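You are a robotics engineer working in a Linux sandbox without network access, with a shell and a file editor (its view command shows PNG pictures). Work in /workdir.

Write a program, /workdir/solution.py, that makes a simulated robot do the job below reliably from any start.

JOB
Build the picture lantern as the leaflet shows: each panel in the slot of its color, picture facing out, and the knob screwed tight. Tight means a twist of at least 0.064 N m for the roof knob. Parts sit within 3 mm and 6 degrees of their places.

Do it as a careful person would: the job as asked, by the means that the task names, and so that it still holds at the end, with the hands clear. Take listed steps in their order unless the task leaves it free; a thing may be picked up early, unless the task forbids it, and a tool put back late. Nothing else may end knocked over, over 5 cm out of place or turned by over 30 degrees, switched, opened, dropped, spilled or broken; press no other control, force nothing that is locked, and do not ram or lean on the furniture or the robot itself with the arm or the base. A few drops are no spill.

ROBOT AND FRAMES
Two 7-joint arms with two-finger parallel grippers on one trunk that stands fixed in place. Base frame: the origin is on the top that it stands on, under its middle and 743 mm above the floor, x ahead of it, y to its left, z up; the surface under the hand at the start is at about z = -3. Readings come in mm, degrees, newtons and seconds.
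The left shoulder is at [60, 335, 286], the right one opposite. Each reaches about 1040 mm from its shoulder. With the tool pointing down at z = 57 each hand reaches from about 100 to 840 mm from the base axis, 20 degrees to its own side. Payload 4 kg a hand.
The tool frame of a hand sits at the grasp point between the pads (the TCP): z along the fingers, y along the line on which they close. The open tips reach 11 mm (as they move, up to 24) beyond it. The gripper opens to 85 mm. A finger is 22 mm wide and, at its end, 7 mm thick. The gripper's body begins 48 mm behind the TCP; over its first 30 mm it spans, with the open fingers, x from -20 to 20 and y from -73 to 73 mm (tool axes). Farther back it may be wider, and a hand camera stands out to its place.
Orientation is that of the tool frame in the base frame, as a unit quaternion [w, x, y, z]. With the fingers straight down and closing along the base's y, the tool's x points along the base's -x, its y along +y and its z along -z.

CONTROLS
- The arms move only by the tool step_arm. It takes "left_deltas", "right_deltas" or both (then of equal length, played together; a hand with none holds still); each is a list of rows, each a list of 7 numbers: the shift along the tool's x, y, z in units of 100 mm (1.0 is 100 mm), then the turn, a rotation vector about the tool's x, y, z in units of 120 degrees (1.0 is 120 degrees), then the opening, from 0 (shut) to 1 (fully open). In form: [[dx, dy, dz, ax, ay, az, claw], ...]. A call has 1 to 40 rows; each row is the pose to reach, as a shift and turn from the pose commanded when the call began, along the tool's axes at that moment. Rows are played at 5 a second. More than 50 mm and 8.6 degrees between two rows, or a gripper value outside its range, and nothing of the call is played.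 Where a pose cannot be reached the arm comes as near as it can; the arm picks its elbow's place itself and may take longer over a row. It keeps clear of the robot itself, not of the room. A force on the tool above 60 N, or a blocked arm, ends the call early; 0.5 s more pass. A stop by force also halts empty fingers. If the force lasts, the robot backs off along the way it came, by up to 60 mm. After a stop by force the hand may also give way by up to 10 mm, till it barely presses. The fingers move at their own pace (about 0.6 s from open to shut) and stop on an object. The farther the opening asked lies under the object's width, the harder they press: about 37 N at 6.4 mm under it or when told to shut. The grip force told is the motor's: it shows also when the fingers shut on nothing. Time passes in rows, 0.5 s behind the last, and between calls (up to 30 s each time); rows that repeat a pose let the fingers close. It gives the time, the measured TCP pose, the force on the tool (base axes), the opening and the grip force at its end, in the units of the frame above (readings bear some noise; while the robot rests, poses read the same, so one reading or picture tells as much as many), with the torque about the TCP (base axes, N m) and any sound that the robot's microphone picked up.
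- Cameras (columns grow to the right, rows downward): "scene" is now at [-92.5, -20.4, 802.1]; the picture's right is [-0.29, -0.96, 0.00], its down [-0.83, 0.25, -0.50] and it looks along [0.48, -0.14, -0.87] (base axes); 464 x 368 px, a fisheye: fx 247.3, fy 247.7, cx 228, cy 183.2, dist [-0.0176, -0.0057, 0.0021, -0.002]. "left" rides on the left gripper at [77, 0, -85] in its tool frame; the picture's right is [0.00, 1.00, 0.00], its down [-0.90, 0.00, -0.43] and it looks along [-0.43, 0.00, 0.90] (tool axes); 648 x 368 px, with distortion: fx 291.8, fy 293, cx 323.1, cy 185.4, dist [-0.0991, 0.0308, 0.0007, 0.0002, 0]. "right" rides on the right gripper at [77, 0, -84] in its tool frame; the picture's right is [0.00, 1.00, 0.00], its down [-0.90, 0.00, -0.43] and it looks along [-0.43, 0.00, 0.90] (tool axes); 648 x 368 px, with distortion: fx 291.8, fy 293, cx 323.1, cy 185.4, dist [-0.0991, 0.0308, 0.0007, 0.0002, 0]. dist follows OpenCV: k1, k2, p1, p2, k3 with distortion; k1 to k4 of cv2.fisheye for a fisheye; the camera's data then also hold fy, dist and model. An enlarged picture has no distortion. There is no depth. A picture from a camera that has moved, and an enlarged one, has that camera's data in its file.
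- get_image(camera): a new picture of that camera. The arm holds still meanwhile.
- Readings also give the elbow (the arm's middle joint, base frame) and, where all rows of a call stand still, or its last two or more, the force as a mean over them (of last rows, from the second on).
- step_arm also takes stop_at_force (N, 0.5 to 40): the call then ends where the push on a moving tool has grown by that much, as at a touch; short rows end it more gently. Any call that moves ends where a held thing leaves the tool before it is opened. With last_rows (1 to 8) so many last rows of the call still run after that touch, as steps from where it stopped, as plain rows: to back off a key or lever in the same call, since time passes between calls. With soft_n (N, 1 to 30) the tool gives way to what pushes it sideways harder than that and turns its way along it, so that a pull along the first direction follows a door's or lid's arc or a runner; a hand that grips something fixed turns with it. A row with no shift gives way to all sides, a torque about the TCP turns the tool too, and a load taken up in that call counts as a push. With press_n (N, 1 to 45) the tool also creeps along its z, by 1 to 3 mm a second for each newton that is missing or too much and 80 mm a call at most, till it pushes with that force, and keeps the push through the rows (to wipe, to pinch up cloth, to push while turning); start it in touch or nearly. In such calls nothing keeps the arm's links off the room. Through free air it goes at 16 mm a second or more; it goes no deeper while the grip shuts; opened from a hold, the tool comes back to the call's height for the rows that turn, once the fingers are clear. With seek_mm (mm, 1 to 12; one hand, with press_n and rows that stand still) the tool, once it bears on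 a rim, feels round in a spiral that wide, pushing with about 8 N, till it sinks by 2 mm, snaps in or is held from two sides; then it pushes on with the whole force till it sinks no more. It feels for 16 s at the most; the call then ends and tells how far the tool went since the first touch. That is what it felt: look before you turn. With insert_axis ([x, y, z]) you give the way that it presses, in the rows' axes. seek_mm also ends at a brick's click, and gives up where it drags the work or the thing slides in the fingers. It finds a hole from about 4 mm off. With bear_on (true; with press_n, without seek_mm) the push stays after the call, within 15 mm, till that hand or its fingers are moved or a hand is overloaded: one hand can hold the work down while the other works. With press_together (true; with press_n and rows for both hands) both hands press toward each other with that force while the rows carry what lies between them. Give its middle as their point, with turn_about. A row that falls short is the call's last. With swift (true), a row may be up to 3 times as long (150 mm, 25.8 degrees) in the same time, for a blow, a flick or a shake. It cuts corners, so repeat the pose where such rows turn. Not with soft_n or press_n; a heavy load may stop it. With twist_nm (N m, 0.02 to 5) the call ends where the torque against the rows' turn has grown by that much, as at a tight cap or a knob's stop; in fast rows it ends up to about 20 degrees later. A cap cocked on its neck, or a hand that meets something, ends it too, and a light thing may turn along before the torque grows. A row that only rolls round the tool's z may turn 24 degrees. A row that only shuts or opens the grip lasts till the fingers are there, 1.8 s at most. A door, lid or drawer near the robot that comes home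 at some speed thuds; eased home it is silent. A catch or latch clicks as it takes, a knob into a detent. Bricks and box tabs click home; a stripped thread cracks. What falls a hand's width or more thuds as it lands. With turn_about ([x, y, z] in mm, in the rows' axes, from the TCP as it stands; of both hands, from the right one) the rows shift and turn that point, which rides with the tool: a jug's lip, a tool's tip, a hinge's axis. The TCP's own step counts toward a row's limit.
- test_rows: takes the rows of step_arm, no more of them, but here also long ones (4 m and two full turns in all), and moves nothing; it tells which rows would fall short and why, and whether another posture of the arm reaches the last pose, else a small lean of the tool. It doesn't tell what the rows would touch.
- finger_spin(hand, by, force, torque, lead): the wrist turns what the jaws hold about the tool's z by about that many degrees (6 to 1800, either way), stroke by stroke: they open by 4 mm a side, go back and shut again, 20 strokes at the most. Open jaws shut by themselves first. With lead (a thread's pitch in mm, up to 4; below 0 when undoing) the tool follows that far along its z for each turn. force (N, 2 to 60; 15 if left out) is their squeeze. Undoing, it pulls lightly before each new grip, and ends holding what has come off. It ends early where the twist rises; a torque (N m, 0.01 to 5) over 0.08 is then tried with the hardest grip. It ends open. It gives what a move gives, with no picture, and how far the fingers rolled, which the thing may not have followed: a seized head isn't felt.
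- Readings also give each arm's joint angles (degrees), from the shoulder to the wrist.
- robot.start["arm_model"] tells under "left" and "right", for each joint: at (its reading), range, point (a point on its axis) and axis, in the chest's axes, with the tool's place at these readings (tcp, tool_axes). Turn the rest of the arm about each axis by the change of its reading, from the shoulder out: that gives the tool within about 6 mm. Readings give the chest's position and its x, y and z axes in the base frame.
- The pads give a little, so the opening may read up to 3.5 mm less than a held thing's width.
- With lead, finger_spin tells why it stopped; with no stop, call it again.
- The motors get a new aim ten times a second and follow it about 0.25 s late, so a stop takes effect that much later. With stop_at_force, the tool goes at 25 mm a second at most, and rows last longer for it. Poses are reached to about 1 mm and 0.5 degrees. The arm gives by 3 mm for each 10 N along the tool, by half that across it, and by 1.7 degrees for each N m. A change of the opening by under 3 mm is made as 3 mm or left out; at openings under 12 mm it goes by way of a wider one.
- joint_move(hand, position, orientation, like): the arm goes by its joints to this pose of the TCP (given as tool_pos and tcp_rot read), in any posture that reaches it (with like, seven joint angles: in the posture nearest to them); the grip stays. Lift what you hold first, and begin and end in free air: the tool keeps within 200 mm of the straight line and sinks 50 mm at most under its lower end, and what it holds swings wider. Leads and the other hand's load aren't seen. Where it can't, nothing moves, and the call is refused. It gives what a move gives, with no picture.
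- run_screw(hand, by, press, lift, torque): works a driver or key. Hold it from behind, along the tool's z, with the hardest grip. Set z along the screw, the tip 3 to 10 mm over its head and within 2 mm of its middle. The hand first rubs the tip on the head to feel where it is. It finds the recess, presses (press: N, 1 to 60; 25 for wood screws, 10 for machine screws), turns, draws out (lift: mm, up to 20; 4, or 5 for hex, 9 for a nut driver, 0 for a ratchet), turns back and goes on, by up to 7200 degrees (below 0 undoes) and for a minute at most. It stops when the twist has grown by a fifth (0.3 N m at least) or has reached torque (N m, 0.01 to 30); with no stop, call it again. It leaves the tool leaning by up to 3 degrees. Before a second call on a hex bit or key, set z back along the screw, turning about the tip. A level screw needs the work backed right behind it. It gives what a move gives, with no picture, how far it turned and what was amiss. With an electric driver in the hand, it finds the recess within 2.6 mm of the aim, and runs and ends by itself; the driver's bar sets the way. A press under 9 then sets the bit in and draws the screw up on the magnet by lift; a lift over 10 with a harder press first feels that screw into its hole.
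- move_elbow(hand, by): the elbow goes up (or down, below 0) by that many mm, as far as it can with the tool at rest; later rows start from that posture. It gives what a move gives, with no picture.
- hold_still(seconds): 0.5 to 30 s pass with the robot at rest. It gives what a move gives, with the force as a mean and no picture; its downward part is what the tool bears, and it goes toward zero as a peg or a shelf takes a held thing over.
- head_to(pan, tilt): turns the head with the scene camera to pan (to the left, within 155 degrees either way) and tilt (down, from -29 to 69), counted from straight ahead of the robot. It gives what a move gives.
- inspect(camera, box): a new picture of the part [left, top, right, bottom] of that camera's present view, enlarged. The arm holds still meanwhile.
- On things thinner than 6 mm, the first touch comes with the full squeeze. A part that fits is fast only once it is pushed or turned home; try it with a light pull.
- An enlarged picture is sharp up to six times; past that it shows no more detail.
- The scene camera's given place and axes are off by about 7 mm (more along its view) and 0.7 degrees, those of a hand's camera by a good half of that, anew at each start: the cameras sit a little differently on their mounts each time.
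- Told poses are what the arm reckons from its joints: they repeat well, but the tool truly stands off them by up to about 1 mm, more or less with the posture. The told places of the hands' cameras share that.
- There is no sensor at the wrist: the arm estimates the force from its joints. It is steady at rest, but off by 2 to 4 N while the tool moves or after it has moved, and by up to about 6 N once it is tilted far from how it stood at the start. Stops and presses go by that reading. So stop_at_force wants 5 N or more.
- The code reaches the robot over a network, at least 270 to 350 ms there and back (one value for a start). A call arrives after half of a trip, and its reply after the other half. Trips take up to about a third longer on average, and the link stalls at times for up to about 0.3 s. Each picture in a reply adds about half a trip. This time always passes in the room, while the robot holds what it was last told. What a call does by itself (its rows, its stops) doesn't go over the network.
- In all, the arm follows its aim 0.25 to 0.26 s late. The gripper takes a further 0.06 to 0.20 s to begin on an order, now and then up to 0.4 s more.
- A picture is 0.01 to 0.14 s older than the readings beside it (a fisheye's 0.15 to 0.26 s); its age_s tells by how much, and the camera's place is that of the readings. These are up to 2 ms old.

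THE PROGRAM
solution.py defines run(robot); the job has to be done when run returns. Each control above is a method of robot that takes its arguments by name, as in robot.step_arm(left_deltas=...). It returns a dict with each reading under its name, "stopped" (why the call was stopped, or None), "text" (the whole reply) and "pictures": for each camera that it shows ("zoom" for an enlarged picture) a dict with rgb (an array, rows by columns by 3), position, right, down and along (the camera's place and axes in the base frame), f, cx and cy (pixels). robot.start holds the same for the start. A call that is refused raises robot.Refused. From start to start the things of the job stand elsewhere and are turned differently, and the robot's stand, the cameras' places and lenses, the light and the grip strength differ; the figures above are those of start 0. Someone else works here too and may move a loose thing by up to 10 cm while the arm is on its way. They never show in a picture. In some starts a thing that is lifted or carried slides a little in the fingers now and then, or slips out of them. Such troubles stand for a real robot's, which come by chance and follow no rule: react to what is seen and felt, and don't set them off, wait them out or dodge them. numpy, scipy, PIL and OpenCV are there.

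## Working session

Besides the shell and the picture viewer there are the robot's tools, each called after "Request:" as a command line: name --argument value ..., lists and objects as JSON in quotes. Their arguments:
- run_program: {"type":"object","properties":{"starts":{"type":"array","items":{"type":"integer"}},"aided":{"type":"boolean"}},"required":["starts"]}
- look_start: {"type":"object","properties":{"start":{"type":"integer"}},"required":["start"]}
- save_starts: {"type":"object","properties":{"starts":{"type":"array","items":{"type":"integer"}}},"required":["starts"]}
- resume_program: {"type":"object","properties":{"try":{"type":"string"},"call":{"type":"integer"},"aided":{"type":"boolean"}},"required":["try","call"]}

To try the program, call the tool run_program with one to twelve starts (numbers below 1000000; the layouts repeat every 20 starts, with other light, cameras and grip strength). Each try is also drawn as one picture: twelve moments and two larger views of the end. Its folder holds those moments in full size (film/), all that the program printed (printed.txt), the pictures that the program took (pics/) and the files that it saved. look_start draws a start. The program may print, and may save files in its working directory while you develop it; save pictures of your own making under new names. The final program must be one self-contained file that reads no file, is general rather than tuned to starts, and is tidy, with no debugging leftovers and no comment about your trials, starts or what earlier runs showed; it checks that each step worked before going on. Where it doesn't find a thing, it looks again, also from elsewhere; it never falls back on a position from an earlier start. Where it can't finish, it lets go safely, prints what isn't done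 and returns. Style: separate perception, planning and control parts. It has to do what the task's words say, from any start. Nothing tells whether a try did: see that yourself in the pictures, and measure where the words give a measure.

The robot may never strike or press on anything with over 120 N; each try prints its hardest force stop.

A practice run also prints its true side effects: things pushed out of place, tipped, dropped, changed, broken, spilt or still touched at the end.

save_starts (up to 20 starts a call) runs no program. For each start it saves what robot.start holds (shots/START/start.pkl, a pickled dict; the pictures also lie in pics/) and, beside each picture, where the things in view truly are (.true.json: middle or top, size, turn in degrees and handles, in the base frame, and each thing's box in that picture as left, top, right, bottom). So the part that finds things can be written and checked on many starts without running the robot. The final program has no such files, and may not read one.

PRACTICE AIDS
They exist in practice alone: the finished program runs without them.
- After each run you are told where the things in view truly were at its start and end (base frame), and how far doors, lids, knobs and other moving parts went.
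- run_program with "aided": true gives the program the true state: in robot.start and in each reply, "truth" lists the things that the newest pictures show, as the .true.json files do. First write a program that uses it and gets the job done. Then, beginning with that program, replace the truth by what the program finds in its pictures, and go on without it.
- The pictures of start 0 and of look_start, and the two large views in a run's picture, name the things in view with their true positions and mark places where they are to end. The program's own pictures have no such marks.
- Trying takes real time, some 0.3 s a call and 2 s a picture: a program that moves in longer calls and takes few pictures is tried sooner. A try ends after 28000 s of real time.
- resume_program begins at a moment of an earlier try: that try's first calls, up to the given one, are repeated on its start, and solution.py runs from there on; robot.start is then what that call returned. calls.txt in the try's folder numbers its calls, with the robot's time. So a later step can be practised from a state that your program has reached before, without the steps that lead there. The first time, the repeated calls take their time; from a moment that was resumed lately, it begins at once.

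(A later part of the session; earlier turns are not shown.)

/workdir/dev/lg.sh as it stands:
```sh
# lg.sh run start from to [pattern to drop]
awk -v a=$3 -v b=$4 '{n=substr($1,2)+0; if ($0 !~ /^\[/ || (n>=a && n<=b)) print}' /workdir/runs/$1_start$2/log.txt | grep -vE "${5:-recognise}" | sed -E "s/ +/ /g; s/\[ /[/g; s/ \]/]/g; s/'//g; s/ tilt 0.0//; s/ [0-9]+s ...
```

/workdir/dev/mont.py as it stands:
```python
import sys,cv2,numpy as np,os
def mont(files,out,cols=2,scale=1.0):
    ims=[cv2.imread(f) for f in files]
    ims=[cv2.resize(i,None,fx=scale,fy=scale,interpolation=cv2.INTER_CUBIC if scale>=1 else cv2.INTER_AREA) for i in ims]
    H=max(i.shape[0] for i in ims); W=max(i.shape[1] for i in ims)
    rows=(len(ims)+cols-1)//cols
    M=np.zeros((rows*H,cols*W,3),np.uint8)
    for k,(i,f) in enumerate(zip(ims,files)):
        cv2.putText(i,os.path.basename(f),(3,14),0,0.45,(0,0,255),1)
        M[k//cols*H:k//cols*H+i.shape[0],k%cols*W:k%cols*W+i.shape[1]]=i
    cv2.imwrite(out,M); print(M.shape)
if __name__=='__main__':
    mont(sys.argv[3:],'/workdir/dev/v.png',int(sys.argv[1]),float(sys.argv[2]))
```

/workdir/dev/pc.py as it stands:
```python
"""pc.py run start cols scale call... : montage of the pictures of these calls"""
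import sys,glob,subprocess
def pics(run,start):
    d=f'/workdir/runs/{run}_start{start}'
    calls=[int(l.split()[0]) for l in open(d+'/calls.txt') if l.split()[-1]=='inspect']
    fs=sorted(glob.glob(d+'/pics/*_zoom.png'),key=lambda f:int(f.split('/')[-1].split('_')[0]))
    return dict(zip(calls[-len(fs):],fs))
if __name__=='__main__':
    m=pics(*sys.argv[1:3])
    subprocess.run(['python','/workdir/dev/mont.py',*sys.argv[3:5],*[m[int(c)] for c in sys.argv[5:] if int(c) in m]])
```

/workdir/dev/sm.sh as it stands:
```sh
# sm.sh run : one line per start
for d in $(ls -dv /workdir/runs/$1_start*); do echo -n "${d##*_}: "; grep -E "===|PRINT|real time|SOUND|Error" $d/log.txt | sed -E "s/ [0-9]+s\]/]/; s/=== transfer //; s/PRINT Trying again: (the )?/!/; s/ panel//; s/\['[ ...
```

Request:
run_program --starts '[20,23,24,25,26,29,30,31,33,39]'

```text
start 20: the program ran to its end; ended at 1009 s after 447 calls; force stops 0; side effects: none; picture: runs/025_start20/film.png
truly, at the start (base frame, mm): tulip panel middle [405.0, -151.0, 47.0], turned -91.0 degrees; sun panel middle [411.0, 164.0, 47.0], turned -91.0 degrees; leaf panel middle [409.0, 59.0, 47.0], turned -91.0 degrees; snowflake panel middle [403.0, -256.0, 47.0], turned -91.0 degrees; battery tea light middle [305.0, 162.0, 26.0], turned -108.0 degrees; lantern roof middle [206.0, -219.0, 32.0], turned -164.0 degrees; roof knob middle [311.0, -136.0, 19.0], turned -159.0 degrees; lantern leaflet middle [624.0, -12.0, 132.0], turned -95.0 degrees; folded yellow t-shirt middle [477.0, -489.0, 38.0], turned -90.0 degrees; lantern board middle [339.0, -45.0, 9.0], turned -91.0 degrees; lantern base middle [289.0, -44.0, 16.0], turned -91.0 degrees; folded yellow t-shirt middle [488.0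, -497.0, 17.0], turned -92.0 degrees; shirts board middle [476.0, -492.0, 3.0], turned -91.0 degrees; yellow t-shirt middle [476.0, 390.0, 33.0], its own corners (two of the hem, then the upper outer ends) [[481.0, 324.0, 1.0], [477.0, 373.0, 1.0], [576.0, 422.0, 0.0], [402.0, 337.0, 0.0]], the middle of its top edge [490.0, 468.0, 1.0], 19% lying open
truly, at the end (base frame, mm): tulip panel middle [253.0, -42.0, 51.0], turned -92.0 degrees; sun panel middle [288.0, -81.0, 51.0], turned -2.0 degrees; leaf panel middle [326.0, -45.0, 51.0], turned 88.0 degrees; snowflake panel middle [290.0, -7.0, 51.0], turned 178.0 degrees; battery tea light middle [289.0, -44.0, 39.0], turned -130.0 degrees; lantern roof middle [290.0, -43.0, 109.0], turned 178.0 degrees; roof knob middle [290.0, -43.0, 140.0], turned 163.0 degrees; folded yellow t-shirt middle [477.0, -489.0, 38.0], turned -90.0 degrees; yellow t-shirt middle [476.0, 390.0, 33.0], its own corners (two of the hem, then the upper outer ends) [[481.0, 324.0, 1.0], [477.0, 373.0, 1.0], [576.0, 422.0, 0.0], [402.0, 337.0, 0.0]], the middle of its top edge [490.0, 468.0, 1.0], 19% lying open; folded yellow t-shirt middle [488.0, -497.0, 17.0], turned -92.0 degrees; shirts board middle [476.0, -492.0, 3.0], turned -91.0 degrees

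start 23: the program ran to its end; ended at 1019 s after 470 calls; force stops 0; side effects: none; picture: runs/025_start23/film.png
truly, at the start (base frame, mm): tulip panel middle [355.0, -26.0, 43.0], turned -97.0 degrees; sun panel middle [393.0, 287.0, 43.0], turned -97.0 degrees; leaf panel middle [380.0, 183.0, 43.0], turned -97.0 degrees; snowflake panel middle [342.0, -130.0, 43.0], turned -97.0 degrees; battery tea light middle [194.0, 285.0, 19.0], turned -150.0 degrees; lantern roof middle [259.0, -23.0, 29.0], turned -110.0 degrees; roof knob middle [158.0, -144.0, 15.0], turned 176.0 degrees; yellow t-shirt middle [481.0, 505.0, 28.0], its own corners (two of the hem, then the upper outer ends) [[479.0, 439.0, -4.0], [480.0, 488.0, -4.0], [584.0, 527.0, -4.0], [402.0, 460.0, -4.0]], the middle of its top edge [503.0, 581.0, -4.0], 19% lying open; lantern leaflet middle [599.0, 125.0, 127.0], turned -100.0 degrees; lantern board middle [300.0, 87.0, 5.0], turned -97.0 degrees; folded yellow t-shirt middle [392.0, -369.0, 34.0], turned -96.0 degrees; lantern base middle [250.0, 93.0, 12.0], turned -97.0 degrees; folded yellow t-shirt middle [402.0, -378.0, 13.0], turned -98.0 degrees; shirts board middle [390.0, -373.0, -1.0], turned -97.0 degrees
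truly, at the end (base frame, mm): tulip panel middle [213.0, 98.0, 47.0], turned -98.0 degrees; sun panel middle [245.0, 56.0, 47.0], turned -8.0 degrees; leaf panel middle [287.0, 88.0, 47.0], turned 82.0 degrees; lantern roof middle [251.0, 93.0, 104.0], turned -98.0 degrees; roof knob middle [251.0, 93.0, 135.0], turned 158.0 degrees; folded yellow t-shirt middle [392.0, -369.0, 34.0], turned -96.0 degrees; yellow t-shirt middle [481.0, 505.0, 28.0], its own corners (two of the hem, then the upper outer ends) [[479.0, 439.0, -4.0], [480.0, 488.0, -4.0], [584.0, 527.0, -4.0], [402.0, 460.0, -4.0]], the middle of its top edge [503.0, 581.0, -4.0], 19% lying open; folded yellow t-shirt middle [402.0, -378.0, 13.0], turned -98.0 degrees; shirts board middle [390.0, -373.0, -1.0], turned -97.0 degrees; lantern leaflet middle [599.0, 125.0, 127.0], turned -100.0 degrees
Trying again: the tea light has moved.

start 24: the program ran to its end; ended at 1046 s after 468 calls; force stops 0; side effects: none; picture: runs/025_start24/film.png
truly, at the start (base frame, mm): tulip panel middle [385.0, 37.0, 44.0], turned -84.0 degrees; sun panel middle [351.0, 350.0, 44.0], turned -84.0 degrees; leaf panel middle [362.0, 246.0, 44.0], turned -84.0 degrees; snowflake panel middle [397.0, -67.0, 44.0], turned -84.0 degrees; battery tea light middle [280.0, 415.0, 19.0], turned -131.0 degrees; lantern roof middle [230.0, 4.0, 31.0], turned 99.0 degrees; roof knob middle [203.0, -133.0, 12.0], turned -109.0 degrees; lantern leaflet middle [574.0, 112.0, 129.0], turned -92.0 degrees; yellow t-shirt middle [386.0, 583.0, 29.0], its own corners (two of the hem, then the upper outer ends) [[400.0, 518.0, -3.0], [390.0, 566.0, -3.0], [482.0, 627.0, -3.0], [320.0, 521.0,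 -3.0]], the middle of its top edge [391.0, 662.0, -2.0], 19% lying open; lantern board middle [306.0, 134.0, 6.0], turned -84.0 degrees; lantern base middle [257.0, 129.0, 13.0], turned -84.0 degrees; folded yellow t-shirt middle [500.0, -289.0, 35.0], turned -82.0 degrees; folded yellow t-shirt middle [512.0, -295.0, 14.0], turned -85.0 degrees; shirts board middle [499.0, -292.0, 0.0], turned -84.0 degrees
truly, at the end (base frame, mm): tulip panel middle [219.0, 125.0, 48.0], turned -85.0 degrees; sun panel middle [260.0, 92.0, 48.0], turned 5.0 degrees; leaf panel middle [293.0, 132.0, 48.0], turned 95.0 degrees; battery tea light middle [256.0, 129.0, 36.0], turned -109.0 degrees; lantern roof middle [256.0, 129.0, 106.0], turned 95.0 degrees; roof knob middle [256.0, 129.0, 136.0], turned -25.0 degrees; yellow t-shirt middle [386.0, 583.0, 29.0], its own corners (two of the hem, then the upper outer ends) [[400.0, 518.0, -3.0], [390.0, 566.0, -3.0], [482.0, 627.0, -3.0], [320.0, 521.0, -3.0]], the middle of its top edge [391.0, 662.0, -2.0], 19% lying open; folded yellow t-shirt middle [500.0, -289.0, 35.0], turned -82.0 degrees; folded yellow t-shirt middle [512.0, -295.0, 14.0], turned -85.0 degrees; shirts board middle [499.0, -292.0, 0.0], turned -84.0 degrees; lantern leaflet middle [574.0, 112.0, 129.0], turned -92.0 degrees
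Trying again: the blue panel slipped out of the fingers.

start 25: the program ran to its end; ended at 1194 s after 574 calls; force stops 0; side effects: none; picture: runs/025_start25/film.png
truly, at the start (base frame, mm): tulip panel middle [355.0, -101.0, 48.0], turned -86.0 degrees; sun panel middle [331.0, 213.0, 48.0], turned -86.0 degrees; leaf panel middle [339.0, 108.0, 48.0], turned -86.0 degrees; snowflake panel middle [363.0, -206.0, 48.0], turned -86.0 degrees; battery tea light middle [192.0, 92.0, 26.0], turned 163.0 degrees; lantern roof middle [173.0, -167.0, 34.0], turned 175.0 degrees; roof knob middle [234.0, -255.0, 20.0], turned -41.0 degrees; folded yellow t-shirt middle [459.0, -431.0, 39.0], turned -84.0 degrees; lantern leaflet middle [536.0, -65.0, 132.0], turned -85.0 degrees; folded yellow t-shirt middle [470.0, -438.0, 18.0], turned -87.0 degrees; lantern board middle [279.0, -2.0, 10.0], turned -86.0 degrees; shirts board middle [458.0, -435.0, 4.0], turned -86.0 degrees; lantern base middle [229.0, -6.0, 17.0], turned -86.0 degrees
truly, at the end (base frame, mm): tulip panel middle [193.0, -8.0, 52.0], turned -87.0 degrees; sun panel middle [231.0, -42.0, 52.0], turned 3.0 degrees; leaf panel middle [265.0, -4.0, 52.0], turned 93.0 degrees; snowflake panel middle [227.0, 31.0, 52.0], turned -177.0 degrees; battery tea light middle [229.0, -6.0, 39.0], turned 144.0 degrees; lantern roof middle [229.0, -6.0, 109.0], turned -177.0 degrees; roof knob middle [229.0, -6.0, 140.0], turned -56.0 degrees; folded yellow t-shirt middle [459.0, -431.0, 39.0], turned -84.0 degrees; yellow t-shirt middle [374.0, 444.0, 33.0], its own corners (two of the hem, then the upper outer ends) [[385.0, 379.0, 1.0], [377.0, 427.0, 1.0], [470.0, 485.0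, 1.0], [305.0, 384.0, 1.0]], the middle of its top edge [381.0, 523.0, 1.0], 19% lying open; folded yellow t-shirt middle [470.0, -438.0, 18.0], turned -87.0 degrees; shirts board middle [458.0, -435.0, 4.0], turned -86.0 degrees
Trying again: the tea light has moved.
Trying again: the blue panel slipped out of the fingers.
Trying again: the blue panel does not sit right.

start 26: the program ran to its end; ended at 1009 s after 449 calls; force stops 0; side effects: none; picture: runs/025_start26/film.png
truly, at the start (base frame, mm): tulip panel middle [363.0, -2.0, 44.0], turned -85.0 degrees; sun panel middle [334.0, 311.0, 44.0], turned -85.0 degrees; leaf panel middle [344.0, 207.0, 44.0], turned -85.0 degrees; snowflake panel middle [372.0, -107.0, 44.0], turned -85.0 degrees; battery tea light middle [229.0, 282.0, 23.0], turned -51.0 degrees; lantern roof middle [181.0, -28.0, 31.0], turned -165.0 degrees; roof knob middle [196.0, -141.0, 16.0], turned 17.0 degrees; lantern leaflet middle [549.0, 116.0, 129.0], turned -85.0 degrees; lantern board middle [285.0, 96.0, 6.0], turned -85.0 degrees; lantern base middle [236.0, 92.0, 13.0], turned -85.0 degrees; yellow t-shirt middle [374.0, 543.0, 29.0], its own corners (two of the hem, then the upper outer ends) [[387.0, 478.0, -3.0], [378.0, 526.0, -3.0], [470.0, 586.0, -3.0], [307.0, 483.0, -3.0]], the middle of its top edge [380.0, 622.0, -2.0], 19% lying open; folded yellow t-shirt middle [471.0, -331.0, 35.0], turned -84.0 degrees; folded yellow t-shirt middle [482.0, -337.0, 14.0], turned -86.0 degrees; shirts board middle [470.0, -334.0, 0.0], turned -85.0 degrees
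truly, at the end (base frame, mm): tulip panel middle [198.0, 89.0, 48.0], turned -86.0 degrees; sun panel middle [238.0, 54.0, 48.0], turned 4.0 degrees; leaf panel middle [271.0, 94.0, 48.0], turned 94.0 degrees; snowflake panel middle [232.0, 129.0, 48.0], turned -176.0 degrees; lantern roof middle [235.0, 91.0, 106.0], turned -176.0 degrees; roof knob middle [235.0, 91.0, 136.0], turned 5.0 degrees; yellow t-shirt middle [374.0, 543.0, 29.0], its own corners (two of the hem, then the upper outer ends) [[387.0, 478.0, -3.0], [378.0, 526.0, -3.0], [470.0, 586.0, -3.0], [307.0, 483.0, -3.0]], the middle of its top edge [380.0, 622.0, -2.0], 19% lying open; folded yellow t-shirt middle [471.0, -331.0, 35.0], turned -84.0 degrees; folded yellow t-shirt middle [482.0, -337.0, 14.0], turned -86.0 degrees; shirts board middle [470.0, -334.0, 0.0], turned -85.0 degrees; lantern leaflet middle [549.0, 116.0, 129.0], turned -85.0 degrees

start 29: the program ran to its end; ended at 1407 s after 610 calls; force stops 0; side effects: none; picture: runs/025_start29/film.png
truly, at the start (base frame, mm): tulip panel middle [327.0, 44.0, 42.0], turned -95.0 degrees; sun panel middle [353.0, 357.0, 42.0], turned -95.0 degrees; leaf panel middle [345.0, 253.0, 42.0], turned -95.0 degrees; snowflake panel middle [318.0, -61.0, 42.0], turned -95.0 degrees; battery tea light middle [182.0, 276.0, 20.0], turned -132.0 degrees; lantern roof middle [14.0, 128.0, 20.0], turned -16.0 degrees; roof knob middle [186.0, -164.0, 5.0], turned 27.0 degrees; lantern leaflet middle [540.0, 193.0, 126.0], turned -86.0 degrees; lantern board middle [268.0, 154.0, 4.0], turned -95.0 degrees; lantern base middle [218.0, 158.0, 11.0], turned -95.0 degrees; yellow t-shirt middle [433.0, 579.0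, 27.0], its own corners (two of the hem, then the upper outer ends) [[434.0, 513.0, -5.0], [433.0, 561.0, -5.0], [535.0, 604.0, -5.0], [356.0, 531.0, -5.0]], the middle of its top edge [452.0, 656.0, -5.0], 19% lying open; folded yellow t-shirt middle [377.0, -298.0, 33.0], turned -94.0 degrees; folded yellow t-shirt middle [387.0, -307.0, 12.0], turned -96.0 degrees; shirts board middle [376.0, -302.0, -2.0], turned -95.0 degrees
truly, at the end (base frame, mm): tulip panel middle [181.0, 162.0, 46.0], turned -96.0 degrees; sun panel middle [214.0, 121.0, 46.0], turned -6.0 degrees; leaf panel middle [255.0, 154.0, 46.0], turned 84.0 degrees; lantern roof middle [219.0, 158.0, 103.0], turned -6.0 degrees; roof knob middle [219.0, 158.0, 134.0], turned -21.0 degrees; yellow t-shirt middle [433.0, 579.0, 27.0], its own corners (two of the hem, then the upper outer ends) [[434.0, 513.0, -5.0], [433.0, 561.0, -5.0], [535.0, 604.0, -5.0], [356.0, 531.0, -5.0]], the middle of its top edge [452.0, 656.0, -5.0], 19% lying open; folded yellow t-shirt middle [377.0, -298.0, 33.0], turned -94.0 degrees; folded yellow t-shirt middle [387.0, -307.0, 12.0], turned -96.0 degrees; shirts board middle [376.0, -302.0, -2.0], turned -95.0 degrees; lantern leaflet middle [540.0, 193.0, 126.0], turned -86.0 degrees
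Trying again: the right hand fell short.
Trying again: the knob slipped out of the fingers.
Trying again: the knob has moved.
Trying again: the knob has moved.

start 30: the program ran to its end; ended at 1031 s after 464 calls; force stops 0; side effects: none; picture: runs/025_start30/film.png
truly, at the start (base frame, mm): tulip panel middle [380.0, -69.0, 47.0], turned -93.0 degrees; sun panel middle [395.0, 245.0, 47.0], turned -93.0 degrees; leaf panel middle [390.0, 140.0, 47.0], turned -93.0 degrees; snowflake panel middle [375.0, -174.0, 47.0], turned -93.0 degrees; battery tea light middle [192.0, 164.0, 22.0], turned -58.0 degrees; lantern roof middle [166.0, -243.0, 30.0], turned -84.0 degrees; roof knob middle [138.0, -54.0, 11.0], turned 100.0 degrees; lantern leaflet middle [613.0, 46.0, 132.0], turned -95.0 degrees; lantern board middle [317.0, 39.0, 9.0], turned -93.0 degrees; lantern base middle [267.0, 41.0, 16.0], turned -93.0 degrees; yellow t-shirt middle [466.0, 469.0, 32.0], its own corners (two of the hem, then the upper outer ends) [[470.0, 404.0, 0.0], [467.0, 452.0, 0.0], [567.0, 498.0, 0.0], [391.0, 419.0, 0.0]], the middle of its top edge [483.0, 547.0, 1.0], 19% lying open; folded yellow t-shirt middle [443.0, -409.0, 38.0], turned -91.0 degrees; folded yellow t-shirt middle [453.0, -417.0, 17.0], turned -94.0 degrees; shirts board middle [441.0, -413.0, 3.0], turned -93.0 degrees
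truly, at the end (base frame, mm): tulip panel middle [230.0, 44.0, 51.0], turned -94.0 degrees; sun panel middle [265.0, 4.0, 51.0], turned -4.0 degrees; leaf panel middle [304.0, 39.0, 51.0], turned 86.0 degrees; snowflake panel middle [269.0, 79.0, 51.0], turned 176.0 degrees; lantern roof middle [267.0, 41.0, 108.0], turned 176.0 degrees; roof knob middle [267.0, 41.0, 139.0], turned 88.0 degrees; folded yellow t-shirt middle [443.0, -409.0, 38.0], turned -91.0 degrees; yellow t-shirt middle [466.0, 469.0, 32.0], its own corners (two of the hem, then the upper outer ends) [[470.0, 404.0, 0.0], [467.0, 452.0, 0.0], [567.0, 498.0, 0.0], [391.0, 419.0, 0.0]], the middle of its top edge [483.0, 547.0, 1.0], 19% lying open; folded yellow t-shirt middle [453.0, -417.0, 17.0], turned -94.0 degrees; shirts board middle [441.0, -413.0, 3.0], turned -93.0 degrees
Trying again: the tea light has moved.

start 31: the program ran to its end; ended at 1077 s after 483 calls; force stops 0; side effects: none; picture: runs/025_start31/film.png
truly, at the start (base frame, mm): tulip panel middle [402.0, -126.0, 45.0], turned -84.0 degrees; sun panel middle [371.0, 188.0, 45.0], turned -84.0 degrees; leaf panel middle [381.0, 83.0, 45.0], turned -84.0 degrees; snowflake panel middle [413.0, -230.0, 45.0], turned -84.0 degrees; battery tea light middle [217.0, 165.0, 24.0], turned -48.0 degrees; lantern roof middle [293.0, -167.0, 32.0], turned -84.0 degrees; lantern leaflet middle [589.0, 53.0, 130.0], turned -88.0 degrees; lantern board middle [324.0, -28.0, 7.0], turned -84.0 degrees; folded yellow t-shirt middle [514.0, -453.0, 36.0], turned -83.0 degrees; lantern base middle [274.0, -33.0, 14.0], turned -84.0 degrees; folded yellow t-shirt middle [525.0, -460.0, 15.0], turned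 -86.0 degrees; shirts board middle [513.0, -457.0, 1.0], turned -84.0 degrees; yellow t-shirt middle [409.0, 419.0, 31.0], its own corners (two of the hem, then the upper outer ends) [[421.0, 355.0, -1.0], [412.0, 403.0, -1.0], [504.0, 463.0, -2.0], [341.0, 358.0, -2.0]], the middle of its top edge [414.0, 499.0, -1.0], 19% lying open
truly, at the end (base frame, mm): tulip panel middle [237.0, -37.0, 49.0], turned -84.0 degrees; sun panel middle [278.0, -70.0, 49.0], turned 6.0 degrees; leaf panel middle [310.0, -29.0, 49.0], turned 96.0 degrees; snowflake panel middle [271.0, 3.0, 49.0], turned -174.0 degrees; lantern roof middle [275.0, -33.0, 107.0], turned -84.0 degrees; roof knob middle [275.0, -33.0, 137.0], turned 127.0 degrees; yellow t-shirt middle [409.0, 419.0, 31.0], its own corners (two of the hem, then the upper outer ends) [[421.0, 355.0, -1.0], [412.0, 403.0, -1.0], [504.0, 463.0, -2.0], [341.0, 358.0, -2.0]], the middle of its top edge [414.0, 499.0, -1.0], 19% lying open; folded yellow t-shirt middle [514.0, -453.0, 36.0], turned -83.0 degrees; folded yellow t-shirt middle [525.0, -460.0, 15.0], turned -86.0 degrees; shirts board middle [513.0, -457.0, 1.0], turned -84.0 degrees
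Trying again: the tea light has moved.
Trying again: the roof slipped out of the fingers.

start 33: the program ran to its end; ended at 1031 s after 442 calls; force stops 0; side effects: none; picture: runs/025_start33/film.png
truly, at the start (base frame, mm): tulip panel middle [387.0, -153.0, 45.0], turned -94.0 degrees; sun panel middle [407.0, 161.0, 45.0], turned -94.0 degrees; leaf panel middle [400.0, 56.0, 45.0], turned -94.0 degrees; snowflake panel middle [380.0, -258.0, 45.0], turned -94.0 degrees; battery tea light middle [286.0, 209.0, 23.0], turned -119.0 degrees; lantern roof middle [288.0, -166.0, 31.0], turned 43.0 degrees; roof knob middle [230.0, -297.0, 17.0], turned -172.0 degrees; lantern leaflet middle [579.0, -87.0, 130.0], turned -89.0 degrees; folded yellow t-shirt middle [442.0, -494.0, 36.0], turned -93.0 degrees; folded yellow t-shirt middle [452.0, -503.0, 15.0], turned -95.0 degrees; lantern board middle [326.0, -44.0, 7.0], turned -94.0 degrees; shirts board middle [441.0, -498.0, 1.0], turned -94.0 degrees; lantern base middle [276.0, -41.0, 14.0], turned -94.0 degrees; yellow t-shirt middle [483.0, 384.0, 30.0], its own corners (two of the hem, then the upper outer ends) [[485.0, 318.0, -2.0], [484.0, 366.0, -2.0], [585.0, 411.0, -2.0], [407.0, 335.0, -2.0]], the middle of its top edge [501.0, 461.0, -1.0], 19% lying open
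truly, at the end (base frame, mm): tulip panel middle [238.0, -37.0, 49.0], turned -95.0 degrees; sun panel middle [273.0, -78.0, 49.0], turned -5.0 degrees; leaf panel middle [313.0, -44.0, 49.0], turned 85.0 degrees; snowflake panel middle [279.0, -4.0, 49.0], turned 175.0 degrees; battery tea light middle [276.0, -41.0, 36.0], turned -153.0 degrees; lantern roof middle [276.0, -40.0, 106.0], turned 85.0 degrees; roof knob middle [276.0, -40.0, 137.0], turned 170.0 degrees; folded yellow t-shirt middle [442.0, -494.0, 36.0], turned -93.0 degrees; yellow t-shirt middle [483.0, 384.0, 30.0], its own corners (two of the hem, then the upper outer ends) [[485.0, 318.0, -2.0], [484.0, 366.0, -2.0], [585.0, 411.0, -2.0], [407.0, 335.0, -2.0]], the middle of its top edge [501.0, 461.0, -1.0], 19% lying open; folded yellow t-shirt middle [452.0, -503.0, 15.0], turned -95.0 degrees; shirts board middle [441.0, -498.0, 1.0], turned -94.0 degrees

start 39: the program ran to its end; ended at 1102 s after 495 calls; force stops 0; side effects: none; picture: runs/025_start39/film.png
truly, at the start (base frame, mm): tulip panel middle [402.0, 31.0, 44.0], turned -83.0 degrees; sun panel middle [364.0, 344.0, 44.0], turned -83.0 degrees; leaf panel middle [377.0, 239.0, 44.0], turned -83.0 degrees; snowflake panel middle [415.0, -73.0, 44.0], turned -83.0 degrees; battery tea light middle [167.0, 275.0, 18.0], turned 73.0 degrees; lantern roof middle [210.0, -12.0, 29.0], turned 8.0 degrees; roof knob middle [255.0, -103.0, 16.0], turned 62.0 degrees; lantern base middle [272.0, 121.0, 13.0], turned -83.0 degrees; lantern board middle [322.0, 127.0, 6.0], turned -83.0 degrees; lantern leaflet middle [580.0, 151.0, 128.0], turned -86.0 degrees; yellow t-shirt middle [397.0,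 576.0, 29.0], its own corners (two of the hem, then the upper outer ends) [[411.0, 512.0, -3.0], [401.0, 560.0, -3.0], [492.0, 622.0, -3.0], [331.0, 514.0, -3.0]], the middle of its top edge [400.0, 656.0, -3.0], 19% lying open; folded yellow t-shirt middle [520.0, -294.0, 35.0], turned -82.0 degrees; folded yellow t-shirt middle [532.0, -300.0, 14.0], turned -84.0 degrees; shirts board middle [520.0, -297.0, 0.0], turned -83.0 degrees
truly, at the end (base frame, mm): tulip panel middle [236.0, 117.0, 48.0], turned -84.0 degrees; sun panel middle [276.0, 83.0, 48.0], turned 6.0 degrees; leaf panel middle [309.0, 125.0, 47.0], turned 96.0 degrees; lantern roof middle [272.0, 120.0, 105.0], turned 6.0 degrees; roof knob middle [272.0, 120.0, 136.0], turned 110.0 degrees; yellow t-shirt middle [397.0, 576.0, 29.0], its own corners (two of the hem, then the upper outer ends) [[411.0, 512.0, -3.0], [401.0, 560.0, -3.0], [492.0, 622.0, -3.0], [331.0, 514.0, -3.0]], the middle of its top edge [400.0, 656.0, -3.0], 19% lying open; folded yellow t-shirt middle [520.0, -294.0, 35.0], turned -82.0 degrees; folded yellow t-shirt middle [532.0, -300.0, 14.0], turned -84.0 degrees; shirts board middle [520.0, -297.0, 0.0], turned -83.0 degrees; lantern leaflet middle [580.0, 151.0, 128.0], turned -86.0 degrees
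Trying again: the tea light has moved.
Trying again: the tea light slipped out of the fingers.
```

```bash
cd /workdir; sh dev/sm.sh 025; sh dev/lg.sh 025 29 255 470 "recognise|travel.*(46[0-9]|45[0-9]). 30|follow_base|guide|measure" | cut -c1-170
```

```text
start20: [68]tea light [107]orange [147]blue [186]yellow [220]green [270]roof [304]knob [447]real time 1494 cpu 171 

start23: [67]tea light [76]!tea light has moved.  [87]tea light [142]orange [182]blue [222]yellow [258]green [293]roof [326]knob [470]real time 1458 cpu 169 

start24: [66]tea light [113]orange [153]blue [164]!blue slipped out of the fingers.  [175]blue [212]yellow [247]green [292]roof [327]knob [468]real time 1501 cpu 162 

start25: [65]tea light [75]!tea light has moved.  [93]tea light [134]orange [175]blue [189]~thud [189]!blue slipped out of the fingers.  [205]blue [300]!blue does not sit right.  [310]blue [324]yellow [361]green [397]roof [430]knob [574]real time 1792 cpu 234 

start26: [68]tea light [112]orange [153]blue [191]yellow [235]green [271]roof [306]knob [449]real time 1474 cpu 164 

start29: [66]tea light [76]!right hand fell short.  [87]tea light [143]orange [180]blue [217]yellow [252]green [287]roof [320]knob [332]!knob slipped out of the fingers.  [343]roof [354]knob [373]!knob has moved.  [379]roof [390]knob [399]!knob has moved.  [405]roof [416]knob [455]roof [465]knob [610]real time 1936 cpu 254 

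start30: [66]tea light [73]!tea light has moved.  [91]tea light [135]orange [176]blue [211]yellow [246]green [280]roof [315]knob [464]real time 1497 cpu 174 

start31: [68]tea light [77]!tea light has moved.  [95]tea light [135]orange [176]blue [212]yellow [248]green [283]roof [296]~thud [296]!roof slipped out of the fingers.  [307]roof [339]knob [483]real time 1580 cpu 197 

start33: [66]tea light [109]orange [154]blue [192]yellow [228]green [265]roof [298]knob [442]real time 1491 cpu 165 

start39: [66]tea light [75]!tea light has moved.  [93]tea light [104]!tea light slipped out of the fingers.  [121]tea light [169]orange [210]blue [248]yellow [282]green [317]roof [353]knob [495]real time 1572 cpu 176 

[256] travel left [396. -60. 222.] lean 17 [41 47 -25 58 20 96 3]
[257] picture_side -0.125
[257] examine green panel [327.8 43.4 1.8] yaw 175.1 tilt 2.9 0.92/0.88 
[257] plan right final True c0.7 w 4 26 pitch 0 leans 3 0 to base [181.7 161.4 5.6] yaw 174.8
[260] travel right [321. 44. 127.] lean 3 [44 32 -19 101 17 48 14]
[261] confirm [328.8 43.8 1.9] yaw 175.0 tilt 3.3 0.95/0.82 
[263] opening -6 4.0 [325.2 43.9 72.4] [0.2, 0.7, -0.4]
[265] travel right [172. 162. 128.] lean 0 [65 38 -20 89 15 55 -5]
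[266] travel left [376. 179. 262.] lean 27 [7 27 -15 86 -5 91 -26]
[278] opening 15 14.8 [182. 161.5 75.4] [1.2, -0.6, -1.0]
[284] travel right [414. -464. 306.] lean 0 [-10 10 13 96 -2 74 24]
[287] === transfer roof
[290] travel right [123. 160. 199.] lean 17 [68 37 -11 77 -8 74 -58]
[292] travel right [-62. 215. 199.] lean 17 [96 54 -30 48 28 98 14]
[293] examine roof [12.9 127.9 -6.4] yaw 163.6 tilt 0.3 0.65/0.76 
[293] plan right final True c0.8 w 25.4 47.4 pitch 0 leans 0 0 to base [217.8 158.3 76.6] yaw 174.9
[294] travel right [13. 128. 104.] lean 0 [82 36 -20 100 16 47 -36]
[295] confirm [13.7 128.2 -6.1] yaw 163.8 0.64/0.76 
[297] opening 15 26.0 [13.5 127.8 49.4] [-0.4, 0.9, 0.0]
[299] travel right [218. 158. 179.] lean 0 [59 36 -23 84 15 63 1]
[300] travel left [377. 271. 303.] lean 27 [-7 19 -6 91 -12 93 -32]
[312] opening 37 37.2 [218.3 158.6 131.7] [-0.9, 0.4, 0.0]
[318] travel right [414. -464. 306.] lean 0 [-12 10 11 96 -2 75 23]
[320] === transfer knob
[322] travel left [298. -186. 188.] lean 17 [51 51 -19 53 2 87 -54]
[324] travel left [214. -234. 208.] lean 5 [64 48 -26 55 18 84 -18]
[325] examine knob [189.6 -170.4 14.7] yaw 62.5 tilt 139.7 0.91/0.98 
[325] plan left final False c15.4 w 25.5 47.5 pitch 105 leans 35 15 to base [202.9 -6.9 16.4] yaw -65.1 tilt 90.0
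[326] travel left [162. -132. 72.] lean 35 [81 36 -13 130 118 31 -150]
[327] confirm [189.6 -170.1 15.6] yaw 62.4 tilt 139.2 0.94/1.00 
[330] opening 16 25.6 [180.4 -158.1 27.7] [0.9, 0.7, 0.0]
[332] STOP step_arm stopped in row 5 (left hand): the held thing left the tool
[332] trouble: the knob slipped out of the fingers
[332] PRINT Trying again: the knob slipped out of the fingers. [0.91/0.98, 0.94/1.00]
[336] MOVED? knob 0.17/0.45 
[343] locate knob [414.1 330.3 28.4] yaw -140.0 tilt 124.8
[343] === transfer roof
[345] travel left [335. 162. 284.] lean 17 [12 16 -16 96 -4 84 -28]
[347] travel left [200. 42. 284.] lean 17 [40 19 -42 96 17 87 13]
[348] examine roof [218.1 158.6 76.3] yaw -95.0 tilt 0.2 0.85/0.92 
[354] === transfer knob
[356] travel left [426. 440. 204.] lean 17 [-9 24 26 100 -23 72 -35]
[358] travel left [452. 264. 225.] lean 5 [9 19 -4 99 5 65 37]
[367] travel left [436. 439. 187.] lean 17 [-9 27 25 100 -24 70 -34]
[369] travel left [463. 207. 255.] lean 9 [16 23 -8 89 9 75 40]
[370] examine knob [399.3 283.9 -0.1] yaw 67.8 tilt 101.1 0.55/0.63 
[370] plan right final False c17.4 w 25.5 47.5 pitch 105 leans 4 15 to base [203.8 4.8 16.3] yaw 54.9 tilt 90.0
[372] travel right [400. 284. 74.] lean 4 [57 69 -22 35 25 78 104]
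[373] trouble: the knob has moved
[373] PRINT Trying again: the knob has moved. [0.55/0.63, 0.06/0.73]
[376] travel right [414. -464. 306.] lean 0 [-4 10 20 96 -4 74 25]
[378] MOVED? knob 0.21/0.64 
[379] locate knob [439.3 270.8 -3.1] yaw -169.5 tilt 124.9
[379] === transfer roof
[381] travel left [335. 162. 284.] lean 17 [21 15 -4 96 -6 84 -25]
[383] travel left [200. 42. 284.] lean 17 [47 17 -32 96 14 85 17]
[384] examine roof [218.1 158.7 76.6] yaw -94.9 tilt 0.2 0.86/0.90 
[390] === transfer knob
[392] travel left [411. 386. 165.] lean 17 [-8 20 20 115 -28 54 -55]
[394] travel left [351. 187. 165.] lean 17 [20 15 -26 124 32 47 66]
[395] examine knob [440. 270.2 -14.] yaw 98.4 tilt 97.6 0.51/0.71 
[395] plan right final False c15.3 w 25.5 47.5 pitch 60 leans 38 48 to base [244. 315.3 6.3] yaw 21.9 tilt 12.0
[398] travel right [386. 267. 45.] lean 38 [75 60 -4 71 54 51 70]
[399] trouble: the knob has moved
[399] PRINT Trying again: the knob has moved. [0.51/0.71, 0.14/0.28]
[402] travel right [414. -464. 306.] lean 0 [-4 10 21 96 -4 74 25]
[404] MOVED? knob 0.36/0.91 
[405] locate knob [437.4 260.4 0.1] yaw -167.3 tilt 124.8
[405] === transfer roof
[407] travel left [335. 162. 284.] lean 17 [17 15 -9 96 -5 84 -27]
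[409] travel left [200. 42. 284.] lean 17 [44 17 -36 96 16 86 15]
[410] examine roof [218.1 158.6 76.4] yaw -94.9 tilt 0.2 0.85/0.86 
[416] === transfer knob
[419] travel left [411. 387. 166.] lean 17 [14 25 51 116 -40 62 -42]
[422] travel left [350. 187. 166.] lean 17 [19 16 -28 124 33 48 65]
[431] travel left [431. 447. 193.] lean 17 [-16 26 17 99 -20 69 -38]
[433] travel left [443. 261. 214.] lean 5 [2 19 -15 102 10 62 45]
[436] travel right [363. -171. 191.] lean 17 [28 23 10 103 -12 70 -19]
[439] travel right [243. -43. 191.] lean 17 [54 24 -14 103 14 70 19]
[440] examine knob [264.9 -161.7 6.1] yaw 42.1 tilt 85.6 0.78/1.00 
[440] plan left final False c15.5 w 25.5 47.5 pitch 45 leans 41 33 to base [214.5 -4.2 6.3] yaw -56.8 tilt 12.0
[441] travel right [414. -464. 306.] lean 0 [-4 10 20 96 -4 75 26]
[442] travel left [210. -142. 64.] lean 41 [94 44 -2 115 79 42 -147]
[443] confirm [264.6 -162.5 5.7] yaw 42.4 tilt 85.8 0.90/0.95 
[445] opening 16 26.0 [243.5 -155. 21.3] [-0.1, 0.5, -0.7]
[447] travel left [218. -12. 55.] lean 33 [43 60 -42 84 28 83 -26]
[449] opening 37 37.2 [219.4 -12.1 29.3] [-1.5, 0.6, 0.9]
[455] === transfer roof
[457] travel left [335. 162. 284.] lean 17 [36 14 15 97 -10 85 -21]
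[459] travel left [200. 42. 284.] lean 17 [60 14 -14 97 10 84 22]
[460] examine roof [218. 158.6 76.5] yaw -4.9 tilt 0.2 0.85/0.92 
[465] === transfer knob
[468] travel right [327. 26. 193.] lean 17 [48 34 3 83 -10 78 -27]
[470] travel right [168. 101. 193.] lean 17 [71 36 -19 83 19 78 21]
```

View /workdir/runs/025_start29/film.png

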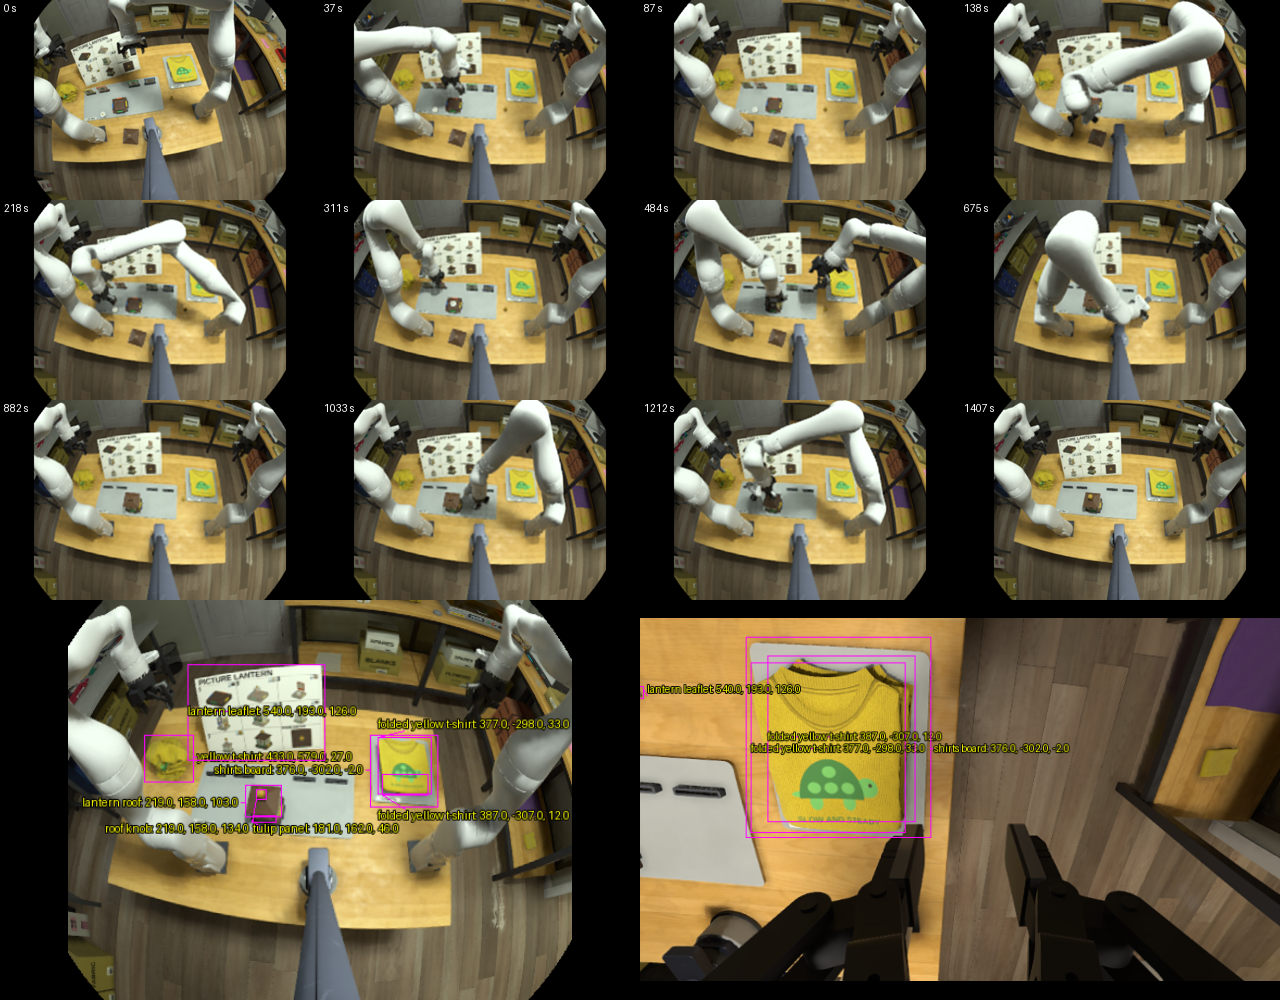

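```bash
cd /workdir; cat dev/dv.py | head -60; sh dev/lg.sh 025 29 332 372 "travel|follow_base|guide|measure" | cut -c1-150; python3 dev/pc.py 025 29 4 0.6 336 337 338 339 340 341 342 343 357 359 368 370
```

```text
import glob,json,os,pickle,sys,time
for _f in sorted(glob.glob('/workdir/src/*.py')): exec(compile(open(_f).read(),_f,'exec'))
np.set_printoptions(precision=2,suppress=True,linewidth=200)
def loadview(f,corr=np.eye(4)):
    p=json.load(open(f.replace('.png','.json'))); p['rgb']=cv2.imread(f)[:,:,::-1]; return View(p,corr)
def draw(view,items,others=(),z=2,gain=1.0):
    im=cv2.resize(np.clip(view.rgb[:,:,::-1]*gain,0,255).astype(np.uint8),None,fx=z,fy=z,interpolation=cv2.INTER_CUBIC)
    cols=[(255,0,255),(255,255,0),(0,255,0),(0,0,255),(255,0,0),(0,255,255),(255,255,255)]
    for k,(shape,pose) in enumerate(items):
        _,px,_=seen_edges(shape,pose,view,others,most=2000)
        for p in (px+0.5)*z-0.5: cv2.circle(im,(int(round(p[0]*16)),int(round(p[1]*16))),8,cols[k%7],-1,cv2.LINE_AA,4)
    return im
def grid(ims,cols,out='/workdir/dev/v.png'):
    H=max(i.shape[0] for i in ims); W=max(i.shape[1] for i in ims); rows=(len(ims)+cols-1)//cols
    M=np.zeros((rows*H,cols*W,3),np.uint8)
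    for k,i in enumerate(ims): M[k//cols*H:k//cols*H+i.shape[0],k%cols*W:k%cols*W+i.shape[1]]=i
    cv2.imwrite(out,M)
def label(im,t):
    cv2.putText(im,t,(3,13),0,0.42,(0,0,0),3); cv2.putText(im,t,(3,13),0,0.42,(255,255,255),1); return im
def ps(p): return f"{p[:3,3].round(2)} yaw {heading(p[:3,0]):.2f} tilt {angle(p[:3,2],UP):.2f}"
def fk(st,side,q):
    m=st['arm_model'][side]; T=np.eye(4); pts=[]
    for i in range(7):
        p=np.array(m['point'][i]); pts.append(apply(T,p))
        T=T@shift(*p)@turn(*np.array(m['axis'][i])*(q[i]-m['at'][i]))@shift(*-p)
    return np.array(pts+[apply(T,m['tcp'])])+st['chest position']
def surveys():
    for f in sorted(glob.glob('/workdir/runs/00[89]_*/survey.pkl'),key=lambda f:int(f.split('start')[1].split('/')[0])):
        yield int(f.split('start')[1].split('/')[0]),pickle.load(open(f,'rb'))
BN=Bench(); PARTS={'lantern base':BN.base,'battery tea light':BN.light,'lantern roof':BN.roof,'roof knob':BN.knob,'tulip panel':BN.panels[3],'sun panel':BN.panels[2],'leaf panel':BN.panels[0],'snowflake panel':BN.panels[1]}
def corrected(K,s,l):
    if l['cam']=='scene':
        t,p=K[s]['scene_fit']; return View(l['pic'],inv(t)@K[s]['left'][1]@inv(p)@t)
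    return View(l['pic'],K[s][l['cam']][0])
def state(run,s,call):
    st=pickle.load(open(glob.glob(f'/workdir/runs/{run}_start{s}/state_{call}_*.pkl')[0],'rb'))
    b=Bench()
    for p in [b.base]+b.parts: p.pose=st['poses'][p.name]
    models={h:ArmModel(st['start'],h) for h in HANDS}
    tool=shift(*st['start']['left_tool_pos']); tool[:3,:3]=Rotation.from_quat(np.roll(st['start']['left_tcp_rot'],-1)).as_matrix()
    return b,models,inv(tool)@camera_pose(st['start']['pictures']['left'])
[332] STOP step_arm stopped in row 5 (left hand): the held thing left the tool
[332] trouble: the knob slipped out of the fingers
[332] PRINT Trying again: the knob slipped out of the fingers. [0.91/0.98, 0.94/1.00]
[336] MOVED? knob 0.17/0.45 
[337] recognise knob [193.8 -123.3 10.] yaw 154.2 tilt 70.1 0.52/0.51
[340] recognise knob [260.7 -161.6 10.3] yaw 21.7 tilt 85.1 0.95/0.99
[341] recognise knob [414.1 330.3 28.4] yaw -140.0 tilt 124.8 0.74/0.96
[342] recognise knob [51.2 264.5 16.8] yaw -120.6 tilt 99.2 0.59/0.94
[343] recognise knob [41.2 31.6 17.2] yaw -154.7 tilt 87.1 0.70/0.81
[343] locate knob [414.1 330.3 28.4] yaw -140.0 tilt 124.8
[343] === transfer roof
[344] recognise roof [217.4 158.7 77.3] yaw -95.0 tilt 0.1 0.79/0.98
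[346] recognise roof [218.4 158.6 76.7] yaw -95.0 tilt 0.2 0.82/0.95
[348] recognise roof [218.1 158.5 76.4] yaw -94.9 tilt 0.2 0.89/0.89
[348] examine roof [218.1 158.6 76.3] yaw -95.0 tilt 0.2 0.85/0.92 
[354] === transfer knob
[355] recognise knob [392.6 325.6 17.9] yaw -138.0 tilt 59.1 0.74/0.97
[357] recognise knob [403.6 303.9 27.6] yaw 78.6 tilt 95.6 0.65/0.54
[359] recognise knob [415.6 323.6 33.3] yaw -55.0 tilt 109.3 0.63/0.94
[363] recognise knob [421.9 324.1 13.5] yaw -174.5 tilt 124.8 0.74/0.95
[364] recognise knob [260.8 -161.6 10.] yaw 8.1 tilt 84.6 0.95/0.99
[365] recognise knob [52.7 267. 9.4] yaw -126.0 tilt 99.2 0.56/0.99
[366] recognise knob [47.4 41. 2.5] yaw 170.2 tilt 16.7 0.69/0.79
[368] recognise knob [402.2 299.6 7.9] yaw 74.8 tilt 98.0 0.62/0.50
[370] recognise knob [414.9 338. 31.] yaw -60.3 tilt 108.1 0.68/0.99
[370] examine knob [399.3 283.9 -0.1] yaw 67.8 tilt 101.1 0.55/0.63 
[370] plan right final False c17.4 w 25.5 47.5 pitch 105 leans 4 15 to base [203.8 4.8 16.3] yaw 54.9 tilt 90.0
(834, 1556, 3)
```

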